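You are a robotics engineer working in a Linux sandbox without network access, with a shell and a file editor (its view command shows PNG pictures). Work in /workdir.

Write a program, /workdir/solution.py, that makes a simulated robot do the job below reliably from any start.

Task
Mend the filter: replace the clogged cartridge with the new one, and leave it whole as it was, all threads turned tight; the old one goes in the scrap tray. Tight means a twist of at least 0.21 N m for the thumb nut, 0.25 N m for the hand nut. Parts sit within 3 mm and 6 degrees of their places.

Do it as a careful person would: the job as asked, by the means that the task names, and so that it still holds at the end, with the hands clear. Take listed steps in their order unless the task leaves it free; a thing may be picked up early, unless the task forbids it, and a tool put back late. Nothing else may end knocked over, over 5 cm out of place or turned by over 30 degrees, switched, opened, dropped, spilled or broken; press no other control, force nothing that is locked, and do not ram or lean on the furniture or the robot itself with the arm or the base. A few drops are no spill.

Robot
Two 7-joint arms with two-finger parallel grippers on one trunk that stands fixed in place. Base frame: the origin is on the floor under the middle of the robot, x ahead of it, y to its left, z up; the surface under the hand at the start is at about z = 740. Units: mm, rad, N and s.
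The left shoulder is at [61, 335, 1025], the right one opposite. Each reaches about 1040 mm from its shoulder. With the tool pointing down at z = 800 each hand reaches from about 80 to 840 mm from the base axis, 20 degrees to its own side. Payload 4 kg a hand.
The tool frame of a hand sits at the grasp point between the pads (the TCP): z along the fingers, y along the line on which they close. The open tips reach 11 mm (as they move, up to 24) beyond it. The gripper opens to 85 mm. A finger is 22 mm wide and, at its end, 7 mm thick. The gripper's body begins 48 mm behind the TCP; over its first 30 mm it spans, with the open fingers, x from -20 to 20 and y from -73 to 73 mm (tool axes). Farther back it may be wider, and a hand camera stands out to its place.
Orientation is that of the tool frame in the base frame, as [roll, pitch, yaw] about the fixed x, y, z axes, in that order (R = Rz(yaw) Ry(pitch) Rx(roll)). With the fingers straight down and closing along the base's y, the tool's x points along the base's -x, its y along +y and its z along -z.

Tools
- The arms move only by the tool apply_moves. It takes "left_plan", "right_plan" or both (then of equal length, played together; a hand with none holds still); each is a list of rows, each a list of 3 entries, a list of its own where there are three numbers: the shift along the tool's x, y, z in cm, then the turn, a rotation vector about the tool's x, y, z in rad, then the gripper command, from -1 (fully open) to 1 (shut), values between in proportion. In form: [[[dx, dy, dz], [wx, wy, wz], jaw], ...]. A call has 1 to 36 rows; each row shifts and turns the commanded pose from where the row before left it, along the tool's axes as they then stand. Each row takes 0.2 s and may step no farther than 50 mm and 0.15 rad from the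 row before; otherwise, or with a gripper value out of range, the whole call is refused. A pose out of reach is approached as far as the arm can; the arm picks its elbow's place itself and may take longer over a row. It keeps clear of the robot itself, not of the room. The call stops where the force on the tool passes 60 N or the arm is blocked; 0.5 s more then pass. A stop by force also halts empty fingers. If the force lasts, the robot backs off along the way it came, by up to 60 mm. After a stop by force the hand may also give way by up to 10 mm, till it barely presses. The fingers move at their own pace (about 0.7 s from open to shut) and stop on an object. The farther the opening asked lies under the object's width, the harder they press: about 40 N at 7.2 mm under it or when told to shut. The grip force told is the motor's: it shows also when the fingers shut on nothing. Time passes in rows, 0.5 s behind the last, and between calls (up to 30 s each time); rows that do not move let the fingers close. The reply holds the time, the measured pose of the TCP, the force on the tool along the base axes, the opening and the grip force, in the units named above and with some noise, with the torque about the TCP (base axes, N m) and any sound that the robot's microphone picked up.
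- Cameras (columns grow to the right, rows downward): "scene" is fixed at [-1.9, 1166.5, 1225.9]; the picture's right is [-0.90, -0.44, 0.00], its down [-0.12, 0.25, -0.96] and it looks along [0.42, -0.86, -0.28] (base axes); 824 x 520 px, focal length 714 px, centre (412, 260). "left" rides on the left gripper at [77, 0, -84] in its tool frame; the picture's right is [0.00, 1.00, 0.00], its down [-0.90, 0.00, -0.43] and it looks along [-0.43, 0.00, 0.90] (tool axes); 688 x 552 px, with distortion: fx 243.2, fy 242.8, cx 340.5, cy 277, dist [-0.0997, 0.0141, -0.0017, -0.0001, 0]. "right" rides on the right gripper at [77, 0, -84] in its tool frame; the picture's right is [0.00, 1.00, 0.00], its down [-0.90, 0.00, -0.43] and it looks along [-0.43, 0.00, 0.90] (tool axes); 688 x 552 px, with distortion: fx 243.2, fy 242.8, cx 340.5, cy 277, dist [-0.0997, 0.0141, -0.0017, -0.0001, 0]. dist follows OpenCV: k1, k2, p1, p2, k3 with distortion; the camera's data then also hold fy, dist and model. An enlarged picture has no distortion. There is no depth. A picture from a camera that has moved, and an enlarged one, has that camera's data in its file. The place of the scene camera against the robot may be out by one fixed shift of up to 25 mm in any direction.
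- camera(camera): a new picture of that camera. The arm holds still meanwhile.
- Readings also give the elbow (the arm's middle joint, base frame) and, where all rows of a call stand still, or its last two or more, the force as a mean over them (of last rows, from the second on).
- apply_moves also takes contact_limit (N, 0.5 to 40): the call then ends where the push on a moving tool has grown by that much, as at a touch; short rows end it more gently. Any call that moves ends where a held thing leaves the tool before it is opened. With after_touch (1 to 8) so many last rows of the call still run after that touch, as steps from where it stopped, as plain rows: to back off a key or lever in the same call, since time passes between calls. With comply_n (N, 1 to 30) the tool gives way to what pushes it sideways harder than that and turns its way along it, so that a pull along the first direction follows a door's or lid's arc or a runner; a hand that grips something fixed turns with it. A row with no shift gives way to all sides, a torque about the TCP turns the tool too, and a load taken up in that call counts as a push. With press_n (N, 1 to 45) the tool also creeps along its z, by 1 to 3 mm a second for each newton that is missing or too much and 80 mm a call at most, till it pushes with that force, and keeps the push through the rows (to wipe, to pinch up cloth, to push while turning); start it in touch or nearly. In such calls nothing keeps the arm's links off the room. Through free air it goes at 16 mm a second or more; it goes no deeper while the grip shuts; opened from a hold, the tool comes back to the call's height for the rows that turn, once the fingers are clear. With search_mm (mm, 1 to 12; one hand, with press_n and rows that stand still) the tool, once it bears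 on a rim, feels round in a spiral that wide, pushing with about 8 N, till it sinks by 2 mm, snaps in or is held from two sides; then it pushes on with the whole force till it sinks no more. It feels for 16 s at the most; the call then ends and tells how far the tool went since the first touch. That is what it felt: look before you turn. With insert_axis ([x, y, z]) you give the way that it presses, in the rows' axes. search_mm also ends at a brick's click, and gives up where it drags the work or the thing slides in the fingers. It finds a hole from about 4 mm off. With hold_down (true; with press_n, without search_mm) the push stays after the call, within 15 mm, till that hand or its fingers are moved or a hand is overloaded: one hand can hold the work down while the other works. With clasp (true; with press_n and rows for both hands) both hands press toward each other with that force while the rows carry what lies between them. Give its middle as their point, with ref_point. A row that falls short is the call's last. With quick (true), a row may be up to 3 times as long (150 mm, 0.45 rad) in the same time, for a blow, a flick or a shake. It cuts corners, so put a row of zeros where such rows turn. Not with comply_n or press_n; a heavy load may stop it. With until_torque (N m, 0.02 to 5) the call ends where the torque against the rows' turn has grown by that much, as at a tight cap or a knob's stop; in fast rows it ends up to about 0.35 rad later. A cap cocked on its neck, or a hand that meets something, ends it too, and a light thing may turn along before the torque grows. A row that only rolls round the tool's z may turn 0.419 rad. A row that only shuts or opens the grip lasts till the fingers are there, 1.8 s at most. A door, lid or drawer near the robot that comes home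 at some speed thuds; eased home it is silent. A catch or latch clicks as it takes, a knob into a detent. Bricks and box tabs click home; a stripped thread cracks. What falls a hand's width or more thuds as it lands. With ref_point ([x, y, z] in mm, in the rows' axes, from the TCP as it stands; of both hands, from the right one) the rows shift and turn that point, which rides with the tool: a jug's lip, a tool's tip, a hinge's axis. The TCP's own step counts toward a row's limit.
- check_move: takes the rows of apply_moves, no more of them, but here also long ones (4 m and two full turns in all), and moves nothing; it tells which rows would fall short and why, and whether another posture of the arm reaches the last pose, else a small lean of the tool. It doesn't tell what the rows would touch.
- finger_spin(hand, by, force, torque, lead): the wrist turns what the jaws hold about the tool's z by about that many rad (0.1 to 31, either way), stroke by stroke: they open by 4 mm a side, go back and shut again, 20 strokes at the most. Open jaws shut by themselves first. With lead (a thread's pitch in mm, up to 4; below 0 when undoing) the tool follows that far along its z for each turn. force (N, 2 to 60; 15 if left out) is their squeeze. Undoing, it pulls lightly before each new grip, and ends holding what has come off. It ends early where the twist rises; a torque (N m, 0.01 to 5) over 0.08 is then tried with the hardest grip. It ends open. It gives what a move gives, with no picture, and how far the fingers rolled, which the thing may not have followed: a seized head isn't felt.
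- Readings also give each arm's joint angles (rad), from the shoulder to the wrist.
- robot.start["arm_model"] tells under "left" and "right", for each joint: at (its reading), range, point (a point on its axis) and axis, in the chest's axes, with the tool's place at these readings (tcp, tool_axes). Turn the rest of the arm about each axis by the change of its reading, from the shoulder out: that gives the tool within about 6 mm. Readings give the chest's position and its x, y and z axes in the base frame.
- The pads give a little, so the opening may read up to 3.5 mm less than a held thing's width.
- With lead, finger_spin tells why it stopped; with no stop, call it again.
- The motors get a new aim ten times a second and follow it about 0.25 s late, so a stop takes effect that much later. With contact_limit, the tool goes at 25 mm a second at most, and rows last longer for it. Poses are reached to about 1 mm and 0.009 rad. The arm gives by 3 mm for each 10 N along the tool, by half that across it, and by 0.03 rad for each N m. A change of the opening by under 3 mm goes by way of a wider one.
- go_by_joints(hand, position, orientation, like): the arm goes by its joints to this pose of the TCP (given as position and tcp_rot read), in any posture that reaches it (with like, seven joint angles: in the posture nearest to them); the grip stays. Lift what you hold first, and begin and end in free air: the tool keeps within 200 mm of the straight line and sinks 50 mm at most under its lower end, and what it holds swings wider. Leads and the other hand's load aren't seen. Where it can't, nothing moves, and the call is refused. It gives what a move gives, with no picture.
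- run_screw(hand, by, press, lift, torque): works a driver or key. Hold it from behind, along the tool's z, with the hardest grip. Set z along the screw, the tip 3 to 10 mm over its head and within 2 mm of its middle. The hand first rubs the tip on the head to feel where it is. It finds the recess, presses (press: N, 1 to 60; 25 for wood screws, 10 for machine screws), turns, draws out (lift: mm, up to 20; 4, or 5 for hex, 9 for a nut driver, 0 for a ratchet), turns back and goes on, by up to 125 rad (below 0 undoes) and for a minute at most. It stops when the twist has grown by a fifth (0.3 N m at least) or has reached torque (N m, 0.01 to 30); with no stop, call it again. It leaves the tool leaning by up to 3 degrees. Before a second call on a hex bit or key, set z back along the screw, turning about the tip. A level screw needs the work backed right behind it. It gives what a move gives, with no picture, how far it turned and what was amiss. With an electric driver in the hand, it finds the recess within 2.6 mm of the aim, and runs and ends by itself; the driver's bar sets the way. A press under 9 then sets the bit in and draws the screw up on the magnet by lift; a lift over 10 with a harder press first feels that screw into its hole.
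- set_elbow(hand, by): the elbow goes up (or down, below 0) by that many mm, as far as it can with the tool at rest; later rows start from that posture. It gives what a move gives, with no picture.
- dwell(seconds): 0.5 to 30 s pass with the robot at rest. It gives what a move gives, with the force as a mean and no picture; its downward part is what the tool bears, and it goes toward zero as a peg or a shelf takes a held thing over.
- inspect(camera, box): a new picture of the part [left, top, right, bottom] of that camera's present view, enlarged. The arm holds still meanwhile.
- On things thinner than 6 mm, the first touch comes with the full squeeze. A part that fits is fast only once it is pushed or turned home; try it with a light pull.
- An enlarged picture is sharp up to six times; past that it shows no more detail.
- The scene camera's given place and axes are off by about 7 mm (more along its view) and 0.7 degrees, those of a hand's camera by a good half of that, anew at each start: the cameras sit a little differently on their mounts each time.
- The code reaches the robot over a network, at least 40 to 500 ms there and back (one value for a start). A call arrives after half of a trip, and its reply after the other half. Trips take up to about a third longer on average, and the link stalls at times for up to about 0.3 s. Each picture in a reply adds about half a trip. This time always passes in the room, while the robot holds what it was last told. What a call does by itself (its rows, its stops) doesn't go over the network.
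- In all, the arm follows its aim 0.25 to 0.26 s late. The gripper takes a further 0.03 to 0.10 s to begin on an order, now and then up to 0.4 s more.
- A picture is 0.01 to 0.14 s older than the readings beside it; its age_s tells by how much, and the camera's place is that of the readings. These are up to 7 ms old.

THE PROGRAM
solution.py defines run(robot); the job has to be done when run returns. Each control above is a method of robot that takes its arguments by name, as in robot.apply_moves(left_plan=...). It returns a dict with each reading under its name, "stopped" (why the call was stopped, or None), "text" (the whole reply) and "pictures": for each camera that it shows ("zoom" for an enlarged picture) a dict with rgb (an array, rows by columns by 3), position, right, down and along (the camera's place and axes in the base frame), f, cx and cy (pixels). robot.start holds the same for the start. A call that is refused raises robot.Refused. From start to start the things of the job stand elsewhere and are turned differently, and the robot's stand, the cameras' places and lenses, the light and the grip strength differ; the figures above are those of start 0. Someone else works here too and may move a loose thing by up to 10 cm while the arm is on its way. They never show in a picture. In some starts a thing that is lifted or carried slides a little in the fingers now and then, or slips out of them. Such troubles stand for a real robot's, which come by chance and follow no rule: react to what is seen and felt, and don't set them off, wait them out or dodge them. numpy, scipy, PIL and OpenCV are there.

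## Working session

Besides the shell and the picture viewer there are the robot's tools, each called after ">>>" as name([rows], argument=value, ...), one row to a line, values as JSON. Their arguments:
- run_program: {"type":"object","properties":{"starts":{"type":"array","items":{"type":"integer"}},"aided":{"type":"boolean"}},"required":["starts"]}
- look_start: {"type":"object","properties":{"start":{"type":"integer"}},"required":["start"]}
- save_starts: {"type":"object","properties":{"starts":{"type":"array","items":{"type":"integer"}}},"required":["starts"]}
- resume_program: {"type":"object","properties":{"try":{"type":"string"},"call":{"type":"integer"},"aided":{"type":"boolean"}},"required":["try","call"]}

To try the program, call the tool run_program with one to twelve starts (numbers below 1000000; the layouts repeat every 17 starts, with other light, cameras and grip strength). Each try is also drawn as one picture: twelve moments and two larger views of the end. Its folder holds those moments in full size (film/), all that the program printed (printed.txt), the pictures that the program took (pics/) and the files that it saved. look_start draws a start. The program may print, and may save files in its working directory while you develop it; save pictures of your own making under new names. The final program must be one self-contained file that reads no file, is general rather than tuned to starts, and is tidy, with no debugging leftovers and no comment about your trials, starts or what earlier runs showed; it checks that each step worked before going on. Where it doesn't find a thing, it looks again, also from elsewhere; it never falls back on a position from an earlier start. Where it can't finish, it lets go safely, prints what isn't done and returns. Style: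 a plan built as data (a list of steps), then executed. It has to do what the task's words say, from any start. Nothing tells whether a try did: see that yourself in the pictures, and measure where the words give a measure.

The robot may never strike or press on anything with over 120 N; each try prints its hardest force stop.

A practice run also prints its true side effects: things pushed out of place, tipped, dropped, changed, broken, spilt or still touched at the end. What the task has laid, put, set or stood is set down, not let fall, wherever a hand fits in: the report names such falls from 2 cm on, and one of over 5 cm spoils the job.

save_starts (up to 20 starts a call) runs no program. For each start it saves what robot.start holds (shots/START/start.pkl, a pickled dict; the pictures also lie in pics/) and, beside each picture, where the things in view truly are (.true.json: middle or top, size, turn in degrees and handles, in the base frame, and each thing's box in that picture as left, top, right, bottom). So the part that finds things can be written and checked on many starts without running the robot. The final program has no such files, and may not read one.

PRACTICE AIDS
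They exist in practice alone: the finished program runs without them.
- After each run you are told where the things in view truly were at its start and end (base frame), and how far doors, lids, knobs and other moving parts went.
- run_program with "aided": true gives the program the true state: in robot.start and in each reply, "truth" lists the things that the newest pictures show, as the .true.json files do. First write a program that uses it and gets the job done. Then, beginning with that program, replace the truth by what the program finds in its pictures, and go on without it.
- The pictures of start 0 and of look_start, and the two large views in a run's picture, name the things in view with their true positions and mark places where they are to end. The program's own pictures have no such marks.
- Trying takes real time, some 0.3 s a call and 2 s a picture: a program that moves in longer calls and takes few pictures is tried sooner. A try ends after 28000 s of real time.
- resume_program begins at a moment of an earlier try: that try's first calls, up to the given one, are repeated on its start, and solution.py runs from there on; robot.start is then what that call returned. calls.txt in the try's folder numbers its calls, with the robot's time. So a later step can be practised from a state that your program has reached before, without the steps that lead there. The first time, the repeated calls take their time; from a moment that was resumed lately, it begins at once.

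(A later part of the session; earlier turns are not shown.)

```bash
cd /workdir && ls && cat src/00_head.py && cat src/10_hand.py
```

```text
build.sh
dev
mkexp.py
mont.py
pics
runs
shots
show.py
solution.py
src
start0
summ.py
"""Replace the clogged cartridge of the rainwater filter and build the filter up again.

Lengths are in mm, angles in rad, forces in N, twists in N m; places are in the base frame.
"""
import functools
import math
from dataclasses import dataclass

import cv2
import numpy as np
from scipy.ndimage import gaussian_filter1d
from scipy.optimize import least_squares
from scipy.spatial.transform import Rotation

TABLE = 740.0
CELL = 3.0
ROD_TOP = TABLE + 173.0
SPIGOT = 36.0               # of each cartridge from the rod
TRAY_SIZE = (150.0, 120.0, 35.0)
CAMERA_BEHIND = 77.0        # of the hand's camera behind the TCP
HIGH = TABLE + 305.0        # an empty hand passes over everything at this height
HOVER = 65.0                # of the hand over its gripping height for a close look
SWING = 2.5                 # the wrist may turn this far from the middle of its range
PULL = 2.8                  # a lift of a nut by this much tells whether its thread holds
FINGER_ROW = 290            # the fingers show below this row of a picture
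STOWED_JOINTS = (0.0, -0.3, 0.0, 1.3, 0.0, 1.1)


@dataclass(frozen=True)
class Part:
    name: str
    colour: str
    width: float            # between the jaws
    height: float           # from its foot to its top face
    face: float             # radius of its top face
    radius: float           # of the room it takes up
    seat: float             # of its foot over the table, in the filter
    grip: float             # of the TCP over its foot
    aside: float = 0.0      # of its middle ahead of the TCP, so that the hand misses the rod
    lead: float = 0.0       # of its thread
    twist: float = 0.0      # that it is turned tight with


HAND_NUT = Part("hand nut", "black", 38.0, 20.0, 16.7, 19.0, 163.0, 24.0, lead=1.0, twist=0.42)
WASHER = Part("sealing washer", "red", 28.0, 10.0, 13.3, 14.0, 153.0, 25.5)
COVER = Part("filter cover", "blue", 44.0, 127.0, 20.7, 62.0, 26.0, 133.5)
THUMB_NUT = Part("thumb nut", "yellow", 30.0, 16.0, 14.5, 15.0, 106.0, 26.0, lead=1.5, twist=0.36)
BAR = Part("clamp bar", "yellow", 24.0, 10.0, 12.0, 50.0, 96.0, 26.0, aside=30.0)
OLD = Part("clogged cartridge", "tan", 36.0, 70.0, 17.9, 18.0, 26.0, 76.0)
NEW = Part("new cartridge", "white", 36.0, 70.0, 17.9, 18.0, 26.0, 76.0)


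class Trouble(Exception):
    """A step that did not work."""


class Lost(Trouble):
    """A part has left the fingers."""


# ---------------------------------------------------------------- the arms

def wrap(angle):
    return (angle + math.pi) % (2 * math.pi) - math.pi


def unit(angle):
    return np.array([np.cos(angle), np.sin(angle)])


def turn(vector):
    return Rotation.from_rotvec(vector).as_matrix()


def tool_axes(heading, lean=0.0):
    """Fingers down and the camera looking along `heading`; a lean tips the fingers that way too."""
    c, s = math.cos(heading), math.sin(heading)
    return np.array([[-c, -s, 0.0], [-s, c, 0.0], [0.0, 0.0, -1.0]]) @ turn([0.0, -lean, 0.0])


def jaw_for(opening):
    return float(np.clip(1.0 - opening / 42.5, -1.0, 1.0))


class Hand:
    """One arm. It keeps its aim as a place, a heading that is not wrapped, and a lean."""

    def __init__(self, robot, side):
        self.robot, self.side = robot, side
        self.model = robot.start["arm_model"][side]
        self.chest = np.array(robot.start["chest position"], float)
        shoulder, elbow, wrist = np.array(self.model["point"])[1::2]
        self.shoulder = self.chest + shoulder
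        self.length = np.linalg.norm(wrist - self.model["tcp"])
        upper, lower = np.linalg.norm(elbow - shoulder), np.linalg.norm(wrist - elbow)
        folded = np.linalg.norm([upper, 0.0] + lower * unit(self.model["range"][3][1]))
        self.span = (folded + 20.0, upper + lower - 15.0)
        self.jaw, self.load = -1.0, None
        self.read(robot.start)
        self.aim, self.heading, self.lean = self.pos.copy(), self.measured_heading(), 0.0

    def read(self, reply):
        key = self.side + "_"
        self.pos = np.array(reply[key + "position"], float)
        self.rot = Rotation.from_euler("xyz", reply[key + "tcp_rot"]).as_matrix()
        self.joints = np.array(reply[key + "joint angles"], float)
        self.width = reply[key + "gripper_width"]
        self.force = np.array(reply.get(key + "mean force", reply[key + "wrist_force"]), float)
        self.twist = reply[key + "torque"][2]
        self.stopped = reply["stopped"]

    def measured_heading(self):
        return math.atan2(-self.rot[0, 1], self.rot[1, 1])

    def easy_heading(self, xy):
        """The heading that leaves the wrist in the middle of its range."""
        return math.atan2(self.shoulder[1] - xy[1], self.shoulder[0] - xy[0]) % (2 * math.pi)

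    def within_range(self, xy, heading):
        easy = self.easy_heading(xy)
        return easy + wrap(heading - easy)

    def stretch(self, pos, heading=0.0, lean=0.0):
        """By how much a pose is too far from the shoulder or, below zero, too near."""
        distance = np.linalg.norm(pos - self.length * tool_axes(heading, lean)[:, 2] - self.shoulder)
        return distance - np.clip(distance, *self.span)

    def reachable(self, pos, heading=0.0, lean=0.0):
        """The nearest place at the same height that the arm reaches."""
        pos = np.array(pos, float)
        for _ in range(100):
            stretch = self.stretch(pos, heading, lean)
            if not stretch:
                break
            pos[:2] += math.copysign(4.0, stretch) * unit(self.easy_heading(pos))
        return pos

    def by_joints(self, pos, rot, like):
        self.read(self.robot.go_by_joints(
            hand=self.side, position=[float(v) for v in pos], like=[float(v) for v in like],
            orientation=Rotation.from_matrix(rot).as_euler("xyz").tolist()))

    def unwind(self):
        """In free air, bring the elbow upright and the wrist to the middle of its range."""
        heading = self.easy_heading(self.aim)
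        self.by_joints(self.aim, tool_axes(heading), [wrap(math.pi - heading), 0.2, 0.0, 1.5, 0.0, 1.45, 0.0])
        self.heading, self.lean = heading, 0.0

    def stow(self):
        """Raise the arm in front of its own shoulder, out of the other arm's way."""
        joints = np.array([*STOWED_JOINTS, np.clip(self.joints[6], -2.6, 2.6)])
        rot, shift = np.eye(3), np.zeros(3)
        for axis, point, angle in zip(self.model["axis"], self.model["point"], joints - self.model["at"]):
            step = turn(np.array(axis) * angle)
            shift, rot = shift + rot @ (point - step @ point), rot @ step
        self.by_joints(self.chest + rot @ self.model["tcp"] + shift, rot @ np.array(self.model["tool_axes"]).T, joints)

    def still(self, count=1):
        return [[[0.0, 0.0, 0.0], [0.0, 0.0, 0.0], self.jaw]] * count

    def play(self, rows, **options):
        for first in range(0, len(rows), 36):
            self.read(self.robot.apply_moves(**{self.side + "_plan": rows[first:first + 36]}, **options))
            if self.stopped:
                break

    def check_load(self):
        if self.load and self.width < self.load.width - 5.0:
            part, self.load = self.load, None
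            raise Lost(f"the {part.name} slipped out of the fingers")

    def move(self, pos, heading=None, lean=None, step=40.0, hold=0, **options):
        """A straight move. False where it ended early; the aim is then where it got to."""
        shift = np.array(pos, float) - self.aim
        swing = 0.0 if heading is None else heading - self.heading
        tip = 0.0 if lean is None else lean - self.lean
        count = max(1, math.ceil(np.linalg.norm(shift) / step), math.ceil(math.hypot(swing, tip) / 0.145))
        frames = [tool_axes(self.heading + swing * i / count, self.lean + tip * i / count) for i in range(count + 1)]
        rows = [[(a.T @ shift / count / 10).tolist(), Rotation.from_matrix(a.T @ b).as_rotvec().tolist(), self.jaw]
                for a, b in zip(frames, frames[1:])]
        self.play(rows + self.still(hold), **options)
        done = 1.0
        if self.stopped and shift @ shift > 0.01:
            done = float(np.clip((self.pos - self.aim) @ shift / (shift @ shift), 0.0, 1.0))
        self.aim, self.heading, self.lean = self.aim + shift * done, self.heading + swing * done, self.lean + tip * done
        astray = (np.linalg.norm(self.pos - self.aim) > 10.0
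                  or abs(wrap(self.measured_heading() - self.heading)) > 0.1)
        if astray:
            self.aim, self.lean = self.pos.copy(), math.asin(self.rot[:2, 2] @ unit(self.measured_heading()))
            self.heading += wrap(self.measured_heading() - self.heading)
        self.check_load()
        return not (self.stopped or astray)

    def go(self, pos, heading=None, lean=None, **options):
        """A straight move through free air."""
        if not self.move(pos, heading, lean, **options):
            raise Trouble(f"the hand did not get to {np.round(pos)}: {self.stopped or 'out of reach'}")

    def to_height(self, z, **options):
        return self.move([self.aim[0], self.aim[1], z], **options)

    def settle(self, tolerance=0.4):
        """Take out what the arm misses its aim by."""
        goal = tool_axes(self.heading, self.lean)
        for _ in range(5):
            miss = self.aim - self.pos
            twist = Rotation.from_matrix(self.rot.T @ goal).as_rotvec()
            askew = np.linalg.norm(twist) > 0.008
            if np.linalg.norm(miss[:2]) < tolerance and abs(miss[2]) < 2 * tolerance and not askew:
                return
            if np.linalg.norm(miss) > 25 or np.linalg.norm(twist) > 0.14:
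                raise Trouble("the arm does not reach its aim")
            self.play([[(goal.T @ miss * 0.08).tolist(), (twist * 0.8 * askew).tolist(), self.jaw]] + self.still())
            self.check_load()

    def set_jaw(self, opening, wait=1):
        self.jaw = jaw_for(opening)
        self.play(self.still(wait))

    def roll(self, angle, **options):
        """Turn about the tool's axis, clockwise as seen from above. False where it was stopped."""
        count = math.ceil(abs(angle) / 0.418)
        self.play([[[0.0, 0.0, 0.0], [0.0, 0.0, angle / count], self.jaw]] * count, **options)
        if self.stopped:
            angle = angle / 2 + wrap(self.heading - angle / 2 - self.measured_heading())
        self.heading -= angle
        return not self.stopped
```

```bash
cd /workdir && cat src/20_sight.py
```

```text
# ---------------------------------------------------------------- seeing

def ramp(value, zero, one):
    return np.clip((value - zero) / (one - zero), 0.0, 1.0)


def grid(x_range, y_range, cell):
    return np.dstack(np.meshgrid(np.arange(*x_range, cell), np.arange(*y_range, cell), indexing="ij"))


def patch(middle, half, cell):
    return grid((middle[0] - half, middle[0] + half + cell / 2), (middle[1] - half, middle[1] + half + cell / 2), cell)


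def ring_mean(image, inner, outer):
    """The mean over a ring round each cell; the radii are in cells."""
    size = math.ceil(outer)
    distance = np.hypot(*np.mgrid[-size:size + 1, -size:size + 1])
    kernel = ((distance >= inner) & (distance <= outer)).astype(np.float32)
    return cv2.filter2D(image.astype(np.float32), -1, kernel / kernel.sum(), borderType=cv2.BORDER_CONSTANT)


def peak(score):
    return np.unravel_index(np.argmax(score), score.shape)


MAP = grid((90.0, 990.0), (-810.0, 810.0), CELL)

# How much a spot looks like a colour, from its brightness and its redness and blueness against the table's.
COLOURS = {
    "black": lambda light, red, blue: ramp(-light, 0.0, 1.0) * ramp(red, 0.5, 0.25),
    "white": lambda light, red, blue: ramp(light + 1.5 * np.minimum(red, 0.12) + 1.5 * np.minimum(blue, 0.22), -1.0, 1.5) * 4,
    "yellow": lambda light, red, blue: ramp(-blue, 0.05, 0.45) * ramp(red, 0.6, 0.4),
    "orange": lambda light, red, blue: ramp(red, 0.3, 0.55) * ramp(-blue, 0.05, 0.25),
    "red": lambda light, red, blue: ramp(red, 0.35, 0.8),
    "blue": lambda light, red, blue: ramp(blue, 0.2, 0.5),
    "tan": lambda light, red, blue: ramp(red, 0.08, 0.22) * ramp(red, 0.6, 0.45) * ramp(light, -0.7, -0.3),
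}


class View:
    """A picture and where it was taken from. `mount` is the camera's true shift and turn on the hand."""

    def __init__(self, picture, tool=np.eye(3), mount=np.zeros(6), rows=None):
        self.picture, self.tool, self.rows = picture, tool, rows or picture["rgb"].shape[0] - 2
        logs = np.log(picture["rgb"].astype(np.float32) + 10.0)
        self.tones = cv2.GaussianBlur(
            np.dstack([logs.mean(axis=2), logs[..., 0] - logs[..., 1], logs[..., 2] - logs[..., 1]]), (0, 0), 0.7)
        self.set_mount(mount)

    def set_mount(self, mount):
        axes = np.array([self.picture[name] for name in ("right", "down", "along")], float).T
        self.axes = turn(self.tool @ mount[3:]) @ axes
        self.place = self.picture["position"] + self.tool @ mount[:3]

    def project(self, xy, z):
        """The pixels of points at height z, and which of them are in the picture."""
        lens = self.picture
        xy = np.asarray(xy, float)
        ray = (np.concatenate([xy, np.broadcast_to(z, xy.shape[:-1])[..., None]], axis=-1) - self.place) @ self.axes
        ahead = ray[..., 2] > 0.45 * np.linalg.norm(ray, axis=-1)
        x, y = np.moveaxis(ray[..., :2] / np.where(ahead, ray[..., 2], 1e6)[..., None], -1, 0)
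        if "dist" in lens:
            k1, k2, p1, p2, k3 = lens["dist"]
            r2 = x * x + y * y
            k = 1 + r2 * (k1 + r2 * (k2 + r2 * k3))
            x, y = x * k + 2 * p1 * x * y + p2 * (r2 + 2 * x * x), y * k + p1 * (r2 + 2 * y * y) + 2 * p2 * x * y
        u, v = lens["cx"] + lens["f"] * x, lens["cy"] + lens.get("fy", lens["f"]) * y
        return u, v, ahead & (u > 1) & (v > 1) & (u < self.tones.shape[1] - 2) & (v < self.rows)

    def rays(self, xy, z):
        return (np.column_stack([xy, np.full(len(xy), z)]) - self.place) @ self.axes

    def land(self, rays, z):
        """Where rays, given in the camera's axes, come to height z."""
        ways = rays @ self.axes.T
        return self.place[:2] + ways[:, :2] * ((z - self.place[2]) / ways[:, 2:])

    def sample(self, xy, z, image=None):
        u, v, seen = self.project(xy, z)
        image = self.tones if image is None else image
        return cv2.remap(image, u.astype(np.float32), v.astype(np.float32), cv2.INTER_LINEAR), seen

    def table_tones(self):
        tones, seen = self.sample(grid((280.0, 600.0), (-450.0, 600.0), 8.0), TABLE)
        return np.median(tones[seen] if seen.any() else self.tones.reshape(-1, 3), axis=0)

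    def colour(self, name, xy, z):
        tones, seen = self.sample(xy, z)
        return COLOURS[name](*np.moveaxis(tones - self.table_tones, -1, 0)) * seen, seen

    def seen(self):
        return self.project(MAP, TABLE)[2]

    def bare(self):
        """The cells of the map that show the table with nothing on it: the largest stretch without edges."""
        smooth = cv2.GaussianBlur(self.tones, (0, 0), 1.0)
        steps = [cv2.Sobel(smooth, -1, *order, scale=0.125) for order in ((1, 0), (0, 1))]
        edges = np.sqrt(sum(step * step for step in steps).sum(axis=2))
        edges, seen = self.sample(MAP, TABLE, cv2.dilate(edges, np.ones((3, 3))))
        light, red, blue = np.moveaxis(self.sample(MAP, TABLE, smooth)[0] - self.table_tones, -1, 0)
        plain = seen & (edges < max(0.018, 3.0 * np.median(edges[seen]))) & (light > -0.9) & (np.hypot(red, blue) < 0.25)
        count, labels, stats, _ = cv2.connectedComponentsWithStats(plain.astype(np.uint8), connectivity=4)
        if count < 2:
            return plain
        return labels == 1 + np.argmax(stats[1:, cv2.CC_STAT_AREA])


def footprint(part, yaw, margin, cell):
    """A mask of the part's top face, grown by a margin."""
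    half = math.ceil((BAR.radius + 20 if part is BAR else part.face + 20) / cell)
    xy = np.dstack(np.mgrid[-half:half + 1, -half:half + 1]) * cell
    if part is BAR:
        return (np.abs(xy @ unit(yaw)) <= BAR.radius + margin) & (np.abs(xy @ unit(yaw + math.pi / 2)) <= BAR.face + margin)
    return np.linalg.norm(xy, axis=2) <= part.face + margin


def colour_scores(view, part, xy, z):
    """How well the part's colour and shape stand out at each cell, and at which yaw."""
    cell = xy[1, 0, 0] - xy[0, 0, 0]
    likeness, seen = view.colour(part.colour, xy, z)
    yaws = np.radians(np.arange(0, 180, 6) if part is BAR else [0])
    scores = []
    for yaw in yaws:
        inside, rim = footprint(part, yaw, -2.0, cell), footprint(part, yaw, 14.0, cell) & ~footprint(part, yaw, 4.0, cell)
        kernel = (inside / inside.sum() - rim / rim.sum()).astype(np.float32)
        scores.append(cv2.filter2D(likeness.astype(np.float32), -1, kernel))
    return np.max(scores, axis=0) * (ring_mean(seen, 0, (part.face + 14) / cell) > 0.99), yaws[np.argmax(scores, axis=0)]


def best_cells(score, xy, count, apart, least):
    """The highest peaks of a score, some way apart."""
    score = score.copy()
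    for _ in range(count):
        cell = peak(score)
        if score[cell] <= least:
            return
        yield cell
        score[np.linalg.norm(xy - xy[cell], axis=2) < apart] = -np.inf


def filter_places(views, bare):
    """Where the closed filter may stand: a patch that hides the table, with a dark bowl, yellow bar and black nut."""
    def mean_over_views(colour, z, inner, outer):
        looks = [view.colour(colour, MAP, z) for view in views]
        total = sum(ring_mean(likeness, inner / CELL, outer / CELL) for likeness, _ in looks)
        return total / np.maximum(sum(seen for _, seen in looks), 1)

    score = (ramp(ring_mean(~bare, 0, 75 / CELL), 0.7, 1.0) * ramp(ring_mean(bare, 110 / CELL, 140 / CELL), 0.1, 0.7)
             * ramp(mean_over_views("yellow", TABLE + BAR.seat + BAR.height, 0, 50), 0.0, 0.1)
             * mean_over_views("black", TABLE + COVER.seat, 35, 62)
             * (0.3 + mean_over_views("black", TABLE + HAND_NUT.seat + HAND_NUT.height, 0, 16)))
    return [MAP[cell] for cell in best_cells(score, MAP, 3, 80.0, 0.03)]


def tray_place(view):
    """The middle of the tray and the way that its long side runs, or None."""
    likeness, seen = view.colour("orange", MAP, TABLE + TRAY_SIZE[2])
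    mask = cv2.morphologyEx((likeness > 0.3).astype(np.uint8), cv2.MORPH_CLOSE, np.ones((5, 5), np.uint8))
    count, labels = cv2.connectedComponents(mask)
    for label in range(1, count):
        cells = MAP[labels == label].astype(np.float32)
        middle, sides, angle = cv2.minAreaRect(cells)
        distance = np.linalg.norm(MAP - middle, axis=2)
        if (np.abs(np.sort(sides)[::-1] - TRAY_SIZE[:2]).max() < 22 and len(cells) * CELL ** 2 > 0.7 * np.prod(sides)
                and view.bare[(distance > 110) & (distance < 130)].mean() > 0.3):
            return np.array(middle), math.radians(angle + 90 * (sides[0] < sides[1]))
    return None


def loose_places(view, part, bare):
    """Where the part may stand on the table, each with its yaw."""
    score, yaws = colour_scores(view, part, MAP, TABLE + part.height)
    open_round = ring_mean(bare, (part.radius + 14) / CELL, (part.radius + 32) / CELL)
    return score * ramp(open_round, 0.3, 0.9), yaws


def outline(part):
    """Points round the part's top face, and the way out of the face at each."""
    if part is not BAR:
        normals = unit(np.linspace(0, 2 * math.pi, 90, endpoint=False)).T
        return part.face * normals, normals
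    sides = [([x, y * BAR.face], [0, y]) for y in (-1, 1) for x in np.linspace(-42, 42, 29)]
    ends = [([x * (BAR.radius - 1), y], [x, 0]) for x in (-1, 1) for y in np.linspace(-6, 6, 9)]
    return tuple(np.array(sides + ends, float).transpose(1, 0, 2))


def edge_offsets(view, points, normals, z, reach):
    """How far out from each point the first clear edge lies; nan where there is none."""
    step = 0.1
    offsets = np.arange(-reach - 0.5, reach + 0.5, step)
    tangents = normals[:, ::-1] * [-1, 1]
    lines = points[:, None] + offsets[:, None] * normals[:, None]
    samples = [view.sample(lines + side * tangents[:, None], z) for side in np.linspace(-0.5, 0.5, 5)]
    profiles = np.mean([tones for tones, _ in samples], axis=0)
    blur = max(0.15, 1.0 * (view.place[2] - z) / view.picture["f"])
    slope = np.linalg.norm(gaussian_filter1d(profiles, blur / step, axis=1, order=1, mode="nearest"), axis=2) * blur / step
    floor = np.maximum(max(0.008, 3.0 * np.percentile(slope, 30)), 0.2 * slope.max(axis=1, keepdims=True))
    crest = (slope[:, 1:-1] > floor) & (slope[:, 1:-1] >= slope[:, :-2]) & (slope[:, 1:-1] > slope[:, 2:])
    return np.where(crest.any(axis=1) & samples[2][1].all(axis=1), offsets[1 + crest.argmax(axis=1)], np.nan)


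@dataclass
class Fit:
    xy: np.ndarray
    yaw: float
    swell: float            # how much farther out the edge lies than it should
    share: float            # of the outline that agrees
    points: np.ndarray

    @property
    def good(self):
        return self.share > 0.55 and abs(self.swell) < 1.2


def fit_outline(view, part, xy, z, yaw=0.0):
    """Lay the outline of the part's top face on its edges, from a guess within a few mm."""
    model, ways = outline(part)
    xy, swell = np.array(xy, float), 0.0
    for reach in (4.5, 3.0, 2.0, 1.5):
        spin = turn([0.0, 0.0, yaw])[:2, :2]
        arms, normals = (model + swell * ways) @ spin.T, ways @ spin.T
        offsets = edge_offsets(view, xy + arms, normals, z, reach)
        found = np.isfinite(offsets)
        if found.sum() < 15:
            return Fit(xy, yaw, swell, 0.0, arms[:0])
        levers = arms[:, 0] * normals[:, 1] - arms[:, 1] * normals[:, 0]
        effect = np.column_stack([normals, levers / 30.0, np.ones(len(arms))])[found]
        picks = np.random.default_rng(0).integers(found.sum(), size=(200, 6))
        trials = (np.linalg.pinv(effect[picks], rcond=0.02) @ offsets[found][picks][..., None])[..., 0]
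        costs = np.minimum(np.abs(trials @ effect.T - offsets[found]), 0.5).mean(axis=1)
        change = trials[np.argmin(costs + 0.05 * np.abs(swell + trials[:, 3]))]
        for _ in range(3):
            agree = np.abs(effect @ change - offsets[found]) < 0.45
            change = np.linalg.lstsq(effect[agree], offsets[found][agree], rcond=0.02)[0]
        points = (xy + arms + offsets[:, None] * normals)[found][agree]
        xy, yaw, swell = xy + change[:2], yaw + change[2] / 30.0, float(np.clip(swell + change[3], -3.0, 3.0))
    return Fit(xy, yaw, swell, agree.sum() / len(model), points)


def locate(view, part, xy, z, yaw=0.0, reach=12.0):
    """The part's top face in a close picture, within `reach` of a guess, or None."""
    cell = 0.5
    model, ways = outline(part)
    steps = round(reach / cell)
    area = patch(xy, np.abs(model).max() + reach + 8, cell)
    tones, seen = view.sample(area, z)
    slopes = np.array(np.gradient(cv2.GaussianBlur(tones, (0, 0), 1.2), axis=(0, 1))) * seen[..., None]
    guesses = []
    for trial_yaw in yaw + np.radians([-6, -3, 0, 3, 6] if part is BAR else [0]):
        spin = turn([0.0, 0.0, trial_yaw])[:2, :2]
        votes = 0.0
        for point, way in zip(model[::2] @ spin.T, ways[::2] @ spin.T):
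            i, j = np.round((xy + point - area[0, 0]) / cell).astype(int)
            across = np.tensordot(way, slopes[:, i - steps:i + steps + 1, j - steps:j + steps + 1], 1)
            votes = votes + np.tanh(np.linalg.norm(across, axis=2) / 0.03)
        places = patch(xy, steps * cell, cell)
        guesses += [(votes[best], places[best], trial_yaw) for best in best_cells(votes, places, 3, 3.0, 0.0)]
    guesses.sort(key=lambda guess: -guess[0])
    fits = [fit_outline(view, part, place, z, trial_yaw) for _, place, trial_yaw in guesses[:3]]
    return max((fit for fit in fits if fit.good), key=lambda fit: fit.share - 0.2 * abs(fit.swell), default=None)


def calibrate(sightings, z, radius, guess):
    """The camera's mount and the middle of a disc, from views and the points on its rim in each."""
    rays = [view.rays(points, z) for view, points in sightings]

    def misses(values):
        rims = []
        for (view, _), ray in zip(sightings, rays):
            view.set_mount(values[:6])
            rims.append(np.linalg.norm(view.land(ray, z) - values[6:8], axis=1) - radius - values[8])
        return np.concatenate([*rims, values[:3] / 5.0, values[3:6] / 0.01, values[8:] / 0.3])

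    result = least_squares(misses, [0.0] * 6 + [*guess, 0.0], x_scale=[1, 1, 1, 0.01, 0.01, 0.01, 1, 1, 1])
    return result.x[:6], result.x[6:8], float(np.std(result.fun[:-7]))
```

```bash
cd /workdir && cat src/30_job.py
```

```text
# ---------------------------------------------------------------- the job

class Job:
    """What the robot knows of the things, and the steps of the plan."""

    def __init__(self, robot):
        self.robot = robot
        self.hands = {side: Hand(robot, side) for side in ("left", "right")}
        self.hand = self.hands["left"]
        self.mount = np.zeros(6)
        self.bare = None            # the table that was free at the start
        self.axis = None            # of the filter's rod
        self.inlet = None           # the way from the rod to the cartridge that is changed
        self.tray = None
        self.places = {}            # of the parts that stand on the table
        self.spots = {}             # kept free for parts to be put on
        self.offset = np.zeros(2)   # of the held part's middle from the TCP: ahead, and to the left

    # ------------------------------------------------------------ looking

    def look(self):
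        side = self.hand.side
        return View(self.robot.camera(camera=side)["pictures"][side], self.hand.rot, self.mount, rows=FINGER_ROW)

    def look_closely(self, xy, z, radius):
        hand = self.hand
        lens, tcp = self.lens
        corners = np.column_stack([xy + radius * unit(np.arange(8) * math.pi / 4).T, np.full(8, z)])
        corners = tcp + (corners - hand.pos) @ hand.rot @ lens.tool.T
        pixels = np.array(lens.project(corners[:, :2], corners[:, 2])[:2])
        size = np.array(lens.tones.shape[1::-1])
        half = np.minimum(np.maximum(np.ptp(pixels, axis=1) / 2, size / 12), size / 2 - 1)
        middle = np.clip((pixels.min(axis=1) + pixels.max(axis=1)) / 2, half, size - half - 1)
        box = [int(v) for v in (*(middle - half), *(middle + half))]
        return View(self.robot.inspect(camera=hand.side, box=box)["pictures"]["zoom"], hand.rot, self.mount)

    def sight(self, part, xy, foot, yaw=0.0, reach=10.0):
        """The part's outline in a close look at where it is thought to be, or None."""
        z = foot + part.height
        return locate(self.look_closely(xy, z, outline(part)[0].max() + reach + 6), part, xy, z, yaw, reach)

    def look_down_on(self, xy, height=HIGH, behind=0.0, swing=0.0):
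        """A picture with the camera straight over the place, or as near to that as the arm gets."""
        heading = self.hand.easy_heading(xy) + swing
        pos = [*(xy + (CAMERA_BEHIND + behind) * unit(heading)), height]
        self.travel(self.hand.reachable(pos), heading)
        return self.look()

    def stands(self, xy):
        """Pictures of a place, then from places round it."""
        yield self.look_down_on(xy)
        for shift in ((0, 130), (0, -130), (-130, 0), (110, 0), (0, 300), (0, -300)):
            yield self.look_down_on(xy + shift, HIGH + 50)

    def pick_out(self, view, part, bare, near=None):
        """The part on the table in this picture, proved by its outline, or None."""
        score, yaws = loose_places(view, part, bare)
        score *= np.linalg.norm(MAP - self.axis, axis=2) > 85
        if near is not None:
            score *= 0.5 + 0.5 * ramp(np.linalg.norm(MAP - near, axis=2), 300, 100)
        for cell in best_cells(score, MAP, 3, 25.0, 0.15):
            fit = self.sight(part, MAP[cell], TABLE, yaws[cell])
            if fit:
                self.places[part] = fit.xy
                return fit
        return None

    def find(self, part):
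        """Look for a part on the table. Gives its outline and a picture from straight over it."""
        near = self.places.get(part, self.axis)
        for view in self.stands(near):
            fit = self.pick_out(view, part, view.bare, near)
            if fit:
                return fit, (view if np.linalg.norm(fit.xy - view.place[:2]) < 50 else self.look_down_on(fit.xy))
        raise Trouble(f"the {part.name} is not to be seen")

    def find_tray(self):
        for view in self.stands(self.axis if self.tray is None else self.tray[0]):
            self.tray = tray_place(view)
            if self.tray:
                return self.tray
        raise Trouble("the scrap tray is not to be seen")

    # ------------------------------------------------------------ finding the way

    def travel(self, pos, heading, lean=0.0, hold=2):
        """Up, over everything, and down to a pose."""
        hand = self.hand
        pos = np.array(pos, float)
        level = max(pos[2], ROD_TOP + 10 + hand.load.grip if hand.load else HIGH)
        if np.linalg.norm(pos[:2] - hand.aim[:2]) > 15 or abs(heading - hand.heading) > 0.1:
            if hand.aim[2] < level - 1:
                hand.go(hand.reachable([*hand.aim[:2], level], hand.heading, hand.lean))
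            hand.go(hand.reachable([*pos[:2], level], heading, lean), heading, lean)
        hand.go(pos, heading, lean, hold=hold)

    def lean_for(self, xy, heading, heights):
        """The least lean with which the hand reaches all these heights over a place, or None."""
        for lean in sorted(np.linspace(-0.48, 0.48, 25), key=abs):
            if not any(self.hand.stretch(np.array([*xy, z]), heading, lean) for z in heights):
                return float(lean)
        return None

    def choose_pose(self, view, part, xy, liked, yaw=None):
        """The heading and lean that leave the hand most room round a part on the table."""
        blocked = (view.seen & ~view.bare).astype(np.float32)
        if COVER in self.places and part is not COVER:
            blocked[np.linalg.norm(MAP - self.places[COVER], axis=2) < COVER.radius + 5] = 3.0
        blocked = cv2.GaussianBlur(blocked, (0, 0), 2.0)
        easy = self.hand.easy_heading(xy)
        headings = easy + (np.linspace(-2.25, 2.25, 19) if yaw is None else wrap(yaw - easy + np.array([0, math.pi])))
        jaw = part.width / 2
        outposts = [(ahead, side * left, weight) for ahead in (-12, 12) for side in (-1, 1)
                    for left, weight in ((jaw + 12, 3.0), (jaw + 26, 2.0), (60, 1.0), (78, 1.0))]
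        outposts += [(ahead, left, 0.7) for ahead in (-65, -90, -115) for left in (-25, 0, 25)]
        options = []
        for heading in headings[np.abs(headings - easy) < SWING]:
            tcp = xy - part.aside * unit(heading)
            lean = self.lean_for(tcp, heading, [TABLE + part.grip, TABLE + part.grip + HOVER])
            if lean is not None:
                cost = 40 * abs(lean) + 0.8 * abs(heading - liked)
                for ahead, left, weight in outposts:
                    cell = (tcp + ahead * unit(heading) + left * unit(heading + math.pi / 2) - MAP[0, 0]) / CELL
                    cost += weight * blocked[tuple(np.clip(np.round(cell).astype(int), 0, np.array(blocked.shape) - 1))]
                options.append((cost, float(heading), lean))
        if not options:
            raise Trouble(f"the {part.name} is out of reach")
        return min(options)[1:]

    def choose_spot(self, part):
        """The free place on the table that is best for a part: room all round, well in reach, near the filter."""
        room = cv2.distanceTransform(self.bare.astype(np.uint8), cv2.DIST_L2, 5) * CELL
        score = ramp(room - part.radius, 0, 50 if part is COVER else 80)
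        edge = np.argmax(self.bare, axis=0) * CELL + MAP[0, 0, 0]
        score = np.minimum(score, ramp(MAP[..., 0] - np.median(edge[self.bare.any(axis=0)]), -100, 170))
        for other, xy in [*self.spots.items(), *self.places.items()]:
            if other is not part:
                gap = np.linalg.norm(MAP - xy, axis=2) - other.radius - part.radius
                score = np.minimum(score, ramp(gap, 0, 100 if COVER in (part, other) else 75 if NEW in (part, other) else 55))
        reach = np.linalg.norm(MAP - self.hand.shoulder[:2], axis=2) - part.aside * np.array([[[1]], [[-1]]])
        score = np.minimum(score, np.minimum(ramp(reach[0], 255, 310), ramp(reach[1], 620, 570)))
        best = peak(score - np.linalg.norm(MAP - self.axis, axis=2) / 3000)
        if score[best] < 0.25:
            raise Trouble(f"there is no room on the table for the {part.name}")
        self.spots[part] = MAP[best]

    # ------------------------------------------------------------ gripping and letting go

    def over(self, xy, z, heading):
        """Where the TCP has to be for the middle of the held part to be over a place."""
        return np.array([*(xy - self.offset[0] * unit(heading) - self.offset[1] * unit(heading + math.pi / 2)), z])

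    def let_go(self, part, rise=HOVER):
        hand = self.hand
        hand.load = None
        hand.set_jaw(part.width + 14, 2)
        if not hand.to_height(hand.aim[2] + rise, step=20):
            raise Trouble(f"the hand did not come clear of the {part.name}")

    def grip(self, part, xy, foot, heading, lean=0.0, squeeze=85.0):
        """Take a last look at a part, lower the hand round it and shut the fingers."""
        hand = self.hand
        self.offset = np.array([part.aside, 0.0])
        hand.jaw = jaw_for(part.width + 14)
        self.travel(self.over(xy, foot + part.grip + HOVER, heading), heading, lean)
        fit = self.sight(part, xy, foot, heading)
        if not fit:
            raise Trouble(f"the {part.name} is not where it was")
        if part is BAR:
            heading += wrap(2 * (fit.yaw - heading)) / 2
        height = foot + part.grip
        hand.go(self.over(fit.xy, height + max(part.height + 30 - part.grip, 0) + 8, heading), heading, hold=1)
        hand.settle()
        hand.to_height(height, step=5, contact_limit=6)
        if hand.aim[2] > height + 2.0:
            hand.to_height(height + HOVER)
            raise Trouble(f"the fingers met something over the {part.name}")
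        hand.settle(0.6)
        hand.set_jaw(part.width - squeeze, 2)
        if abs(hand.width - part.width) > 4.0:
            self.let_go(part)
            raise Trouble(f"the fingers did not close on the {part.name}")
        hand.load = part
        return fit

    def check_hold(self, part):
        """Look at how the part sits in the fingers."""
        hand = self.hand
        xy = hand.pos[:2] + part.aside * unit(hand.heading)
        fit = self.sight(part, xy, hand.pos[2] - part.grip, hand.heading, reach=6.0)
        NOTE("hold", part.name, fit and ((fit.xy - xy) @ turn([0, 0, hand.heading])[:2, :2]).round(2), fit and (round(fit.swell, 2), round(fit.share, 2)), hand.width)
        return fit

    def lower(self, part, foot, force=4.0):
        """Lower the held part until it rests. True where it does so at the right height."""
        hand = self.hand
        height = foot + part.grip
        hand.to_height(height - 6, step=5, contact_limit=force)
        NOTE("lower", part.name, round(hand.pos[2] - height, 1), hand.force, hand.stopped)
        return abs(hand.pos[2] - height) < 4.0

    def clear_spot(self, part, liked):
        """With the hand still empty, see that the part's spot is free. Gives the heading to put it down with."""
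        for _ in range(5):
            if part not in self.spots:
                self.choose_spot(part)
            spot = self.spots[part]
            view = self.look_down_on(spot)
            under = np.linalg.norm(MAP - spot, axis=2) < part.radius + 25
            if (view.seen & ~view.bare)[under].mean() < 0.03:
                return self.choose_pose(view, part, spot, liked)[0]
            NOTE("spot taken", part.name, spot)
            self.bare &= view.bare | ~under
            del self.spots[part]
        raise Trouble(f"there is no free spot for the {part.name}")

    def put_down(self, part, heading):
        """Stand the held part on its spot."""
        self.travel(self.over(self.spots[part], TABLE + part.grip + 18, heading), heading, self.hand.lean, hold=0)
        if not self.lower(part, TABLE):
            NOTE("touch off")
        self.check_hold(part)
        self.places[part] = self.spots.pop(part)
        self.let_go(part)

    def pick_up(self, part, liked):
        """Take a part from the table so that it hangs straight under an upright hand."""
        for _ in range(3):
            fit, view = self.find(part)
            heading, lean = self.choose_pose(view, part, fit.xy, liked, fit.yaw if part is BAR else None)
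            if lean:
                self.clear_spot(part, heading)
            self.grip(part, fit.xy, TABLE, heading, lean)
            self.hand.go(self.hand.aim + [0, 0, 15], step=10)
            if not lean:
                del self.places[part]
                return
            self.put_down(part, self.hand.easy_heading(self.spots[part]))
        raise Trouble(f"the {part.name} could not be taken upright")

    # ------------------------------------------------------------ at the filter

    def seat(self, part):
        """Where a part belongs in the filter, and the heading of a hand that misses the rod there."""
        hand = self.hand
        easy = hand.easy_heading(self.axis)
        if part is BAR:
            return self.axis, easy + wrap(2 * (self.inlet - easy)) / 2
        if part in (OLD, NEW):
            return self.axis + SPIGOT * unit(self.inlet), easy + wrap(2 * (self.inlet - easy)) / 2
        return self.axis, easy

    def draw_off(self, part):
        """Lift the held part straight up until it is clear of the rod."""
        hand = self.hand
        if not hand.to_height(hand.aim[2] + 14, step=4, contact_limit=15):
            hand.to_height(TABLE + part.seat + part.grip, step=4, contact_limit=5)
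            self.let_go(part)
            raise Trouble(f"the {part.name} does not come off")
        hand.go([*hand.aim[:2], ROD_TOP + 10 + part.grip], step=20)

    def slide_on(self, part, heading, rest, force):
        """Lower the held part over the rod until it rests this high over its seat."""
        hand = self.hand
        xy = self.seat(part)[0]
        self.travel(self.over(xy, ROD_TOP + 10 + part.grip, heading), heading, hold=1)
        if part in (COVER, NEW):
            hand.settle(1.5)
            hand.go(self.over(xy, TABLE + part.seat + part.grip + (52 if part is COVER else 35), heading), step=20, hold=1)
        hand.settle()
        self.check_hold(part)
        if not self.lower(part, TABLE + part.seat + rest, force):
            raise Trouble(f"the {part.name} did not go on")

    def still_threaded(self):
        """Pull lightly at the held nut."""
        hand = self.hand
        hand.to_height(hand.aim[2] + PULL, hold=3)
        NOTE("pull", round(hand.aim[2] - PULL, 1), hand.force, hand.width)
        return hand.force[2] < -1.5

    def wind_back(self, part, angle, rise):
        """Open, turn back, go with the nut's travel and shut again."""
        hand = self.hand
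        hand.load = None
        hand.set_jaw(part.width + 10)
        hand.roll(angle)
        hand.go([*self.axis, hand.aim[2] + rise], hold=1)
        hand.settle(0.8)
        hand.set_jaw(part.width - 5)
        hand.load = part
        hand.check_load()

    # ------------------------------------------------------------ the steps

    def survey(self):
        """Find the filter, the new cartridge, the tray and the free table; measure the camera's mount."""
        views = [View(self.robot.start["pictures"][side], hand.rot) for side, hand in self.hands.items()]
        guesses = filter_places(views, views[0].bare | views[1].bare)
        side, other = ("right", "left") if guesses and guesses[0][1] < 0 else ("left", "right")
        hand = self.hand = self.hands[side]
        self.lens = (views[side == "right"], hand.pos.copy())
        self.hands[other].stow()
        hand.go(hand.reachable([*hand.aim[:2], HIGH + 75]))
        hand.unwind()
        middle = guesses[0] if guesses else np.array([450.0, 0.0])
        outward = math.copysign(1.0, hand.shoulder[1])
        for shift in ((-40, 430), (0, 200), (0, -240), (0, 0)):
            xy = middle + np.multiply(shift, [1, outward])
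            views.append(self.look_down_on(xy, HIGH + 50))
        self.bare = functools.reduce(np.logical_or, [view.bare for view in views])
        for guess in filter_places(views, self.bare):
            if self.measure_rod(guess):
                break
        else:
            raise Trouble("the filter is not to be seen")
        for view in views[2:]:
            self.tray = self.tray or tray_place(view)
        scores = [loose_places(view, NEW, self.bare)[0] for view in views]
        total = np.sum(np.maximum(scores, 0), axis=0) * (np.linalg.norm(MAP - self.axis, axis=2) > 110)
        self.places[NEW] = MAP[peak(total)]
        self.find(NEW)
        for part in (COVER, BAR, HAND_NUT, THUMB_NUT, WASHER):
            self.choose_spot(part)
        NOTE("survey", self.axis, self.tray, self.places.values(), [(p.name, xy) for p, xy in self.spots.items()])

    def measure_rod(self, guess):
        """See the hand nut from several sides: that gives the rod's place and the camera's mount."""
        hand = self.hand
        foot = TABLE + HAND_NUT.seat
        top = foot + HAND_NUT.height
        self.look_down_on(guess)
        fit = self.sight(HAND_NUT, guess, foot, reach=25.0)
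        if not fit:
            return False
        sightings = []
        for swing, behind, rise in ((0, 77, 120), (0, 0, 65), (-1.9, 0, 65), (-1.9, 60, 65), (1.9, 0, 110), (1.9, 0, 65)):
            heading = hand.easy_heading(fit.xy) + swing
            hand.go(hand.reachable([*(fit.xy + behind * unit(heading)), top + rise]), heading, hold=2)
            view = self.look_closely(fit.xy, top, 42.0)
            seen = locate(view, HAND_NUT, fit.xy, top, reach=18.0)
            if seen:
                sightings.append((view, seen.points))
        if len(sightings) < 5:
            return False
        mount, axis, scatter = calibrate(sightings, top, HAND_NUT.face, fit.xy)
        NOTE("calibrated", mount.round(4), axis.round(2), round(scatter, 2), len(sightings))
        if scatter < 0.4:
            self.mount, self.axis = mount, axis
        return scatter < 0.4

    def unscrew(self, part):
        hand = self.hand
        easy = hand.easy_heading(self.axis)
        heading = self.clear_spot(part, easy + SWING)
        self.grip(part, self.axis, TABLE + part.seat, easy - SWING)
        for stroke in range(14):
            if stroke:
                self.wind_back(part, 2 * SWING, part.lead * SWING / math.pi)
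            hand.roll(-2 * SWING)
            if stroke > 5 and not self.still_threaded():
                hand.set_jaw(0.0)
                hand.roll(hand.heading - heading)
                self.draw_off(part)
                return self.put_down(part, heading)
            if stroke > 5:
                hand.to_height(hand.aim[2] - PULL)
        self.let_go(part)
        raise Trouble(f"the {part.name} does not come off")

    def take_off(self, part):
        xy, heading = self.seat(part)
        down = self.clear_spot(part, heading)
        self.grip(part, xy, TABLE + part.seat, heading if part is BAR else down)
        self.draw_off(part)
        self.put_down(part, down)

    def gauge(self):
        """Measure the line on which the cartridges stand, by the clamp bar that still holds them."""
        foot = TABLE + BAR.seat
        for view in self.stands(self.axis):
            area = patch(self.axis, 90.0, 1.5)
            score, yaws = colour_scores(view, BAR, area, foot + BAR.height)
            fit = self.sight(BAR, self.axis, foot, yaws[area.shape[0] // 2, area.shape[1] // 2], reach=4.0)
            if fit:
                self.inlet = fit.yaw
                NOTE("gauge", math.degrees(fit.yaw), fit.xy - self.axis, fit.share)
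                return
        raise Trouble("the clamp bar is not to be seen")

    def tell_clogged(self):
        """The clogged cartridge has a tan cap, the carbon one a green cap."""
        for view in self.stands(self.axis):
            caps = [view.sample(patch(self.axis + way * SPIGOT * unit(self.inlet), 9.0, 1.0), TABLE + OLD.seat + OLD.height)
                    for way in (1, -1)]
            redder = np.median(caps[0][0][..., 1]) - np.median(caps[1][0][..., 1])
            NOTE("redder", redder)
            if abs(redder) > 0.25 and all(seen.all() for _, seen in caps):
                self.inlet += 0.0 if redder > 0 else math.pi
                return
        raise Trouble("the clogged cartridge cannot be told from the other")

    def scrap(self, part):
        hand = self.hand
        middle, yaw = self.find_tray()
        heading = hand.easy_heading(middle)
        sides = turn([0.0, 0.0, yaw])[:2, :2]
        floor = TABLE + 4.0
        heights = [floor + part.grip, floor + part.grip + 55]
        for inward in np.linspace(0, 60, 7):
            xy = middle + sides @ np.clip(inward * unit(heading) @ sides, [-36, -22], [36, 22])
            lean = self.lean_for(xy, heading, heights)
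            if lean == 0:
                break
        if lean is None:
            raise Trouble("the scrap tray is out of reach")
        NOTE("tray", middle, xy, lean)
        place, grip_heading = self.seat(part)
        self.grip(part, place, TABLE + part.seat, grip_heading)
        self.draw_off(part)
        heading = heading if lean else hand.heading
        self.travel([*(xy - 35 * math.sin(lean) * unit(heading)), heights[1]], heading, lean, hold=0)
        if not self.lower(part, floor):
            NOTE("tray touch off")
        self.let_go(part, 50.0)

    def put_on(self, part):
        heading = self.seat(part)[1]
        self.pick_up(part, heading)
        if part in (BAR, NEW):
            heading += math.pi * round((self.hand.heading - heading) / math.pi)
            if abs(heading - self.hand.easy_heading(self.axis)) > SWING:
                heading = self.seat(part)[1]
        else:
            heading = self.hand.heading
        self.slide_on(part, heading, 0.0, 8.0)
        self.let_go(part)
        fit = self.sight(part, self.seat(part)[0], TABLE + part.seat, self.hand.heading)
        NOTE("seated", part.name, fit and (fit.xy - self.seat(part)[0], fit.swell, fit.share))

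    def screw_on(self, part):
        hand = self.hand
        easy = hand.easy_heading(self.axis)
        self.pick_up(part, easy + 1.5)
        self.slide_on(part, hand.heading, 10.0 if part is THUMB_NUT else 6.3, 5.0)
        hand.set_jaw(part.width - 5)
        hand.roll(hand.heading - easy - SWING)
        hand.to_height(hand.aim[2] - 1.5)
        for stroke in range(16):
            turned = hand.roll(2 * SWING, until_torque=0.12)
            NOTE("stroke", stroke, hand.pos - [*self.axis, TABLE + part.seat + part.grip], hand.force, hand.twist, hand.stopped)
            if not turned:
                break
            if stroke < 2:
                self.still_threaded()
                hand.to_height(hand.aim[2] - PULL)
            self.wind_back(part, -2 * SWING, -part.lead * SWING / math.pi)
        self.wind_back(part, hand.heading - easy - 1.0, 0.0)
        hand.set_jaw(0.0, 2)
        twists = []
        for _ in range(40):
            hand.roll(0.04)
            readings = []
            for _ in range(3):
                hand.play(hand.still())
                readings.append(hand.twist)
            twists.append(np.mean(readings))
            NOTE("twist", readings)
            if np.mean(twists[-2:]) > part.twist:
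                break
        self.let_go(part)

    def stand_back(self):
        self.travel([*self.hand.aim[:2], HIGH + 50], self.hand.easy_heading(self.hand.aim))
        self.look()


PLAN = [
    ("survey", None),
    ("unscrew", HAND_NUT),
    ("take_off", WASHER),
    ("take_off", COVER),
    ("gauge", None),
    ("unscrew", THUMB_NUT),
    ("take_off", BAR),
    ("tell_clogged", None),
    ("scrap", OLD),
    ("put_on", NEW),
    ("put_on", BAR),
    ("screw_on", THUMB_NUT),
    ("put_on", COVER),
    ("put_on", WASHER),
    ("screw_on", HAND_NUT),
    ("stand_back", None),
]


def run(robot):
    job = Job(robot)
    for action, part in PLAN:
        for attempt in range(3):
            NOTE("STEP", action, part and part.name)
            try:
                getattr(job, action)(*([part] if part else []))
                break
            except Trouble as trouble:
                NOTE("TROUBLE", trouble)
                print("trouble:", trouble)
                job.look()
                if job.hand.load:
                    return
                job.hand.set_jaw(85, 2)
                job.hand.move(job.hand.aim + [0, 0, 1])
                job.look_down_on(job.hand.aim[:2].copy())
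                if isinstance(trouble, Lost) and action in ("unscrew", "take_off", "scrap"):
                    if not job.sight(part, job.seat(part)[0], TABLE + part.seat, job.inlet or 0.0):
                        job.places[part] = job.spots.pop(part, job.axis)
                        break
        else:
            return
```

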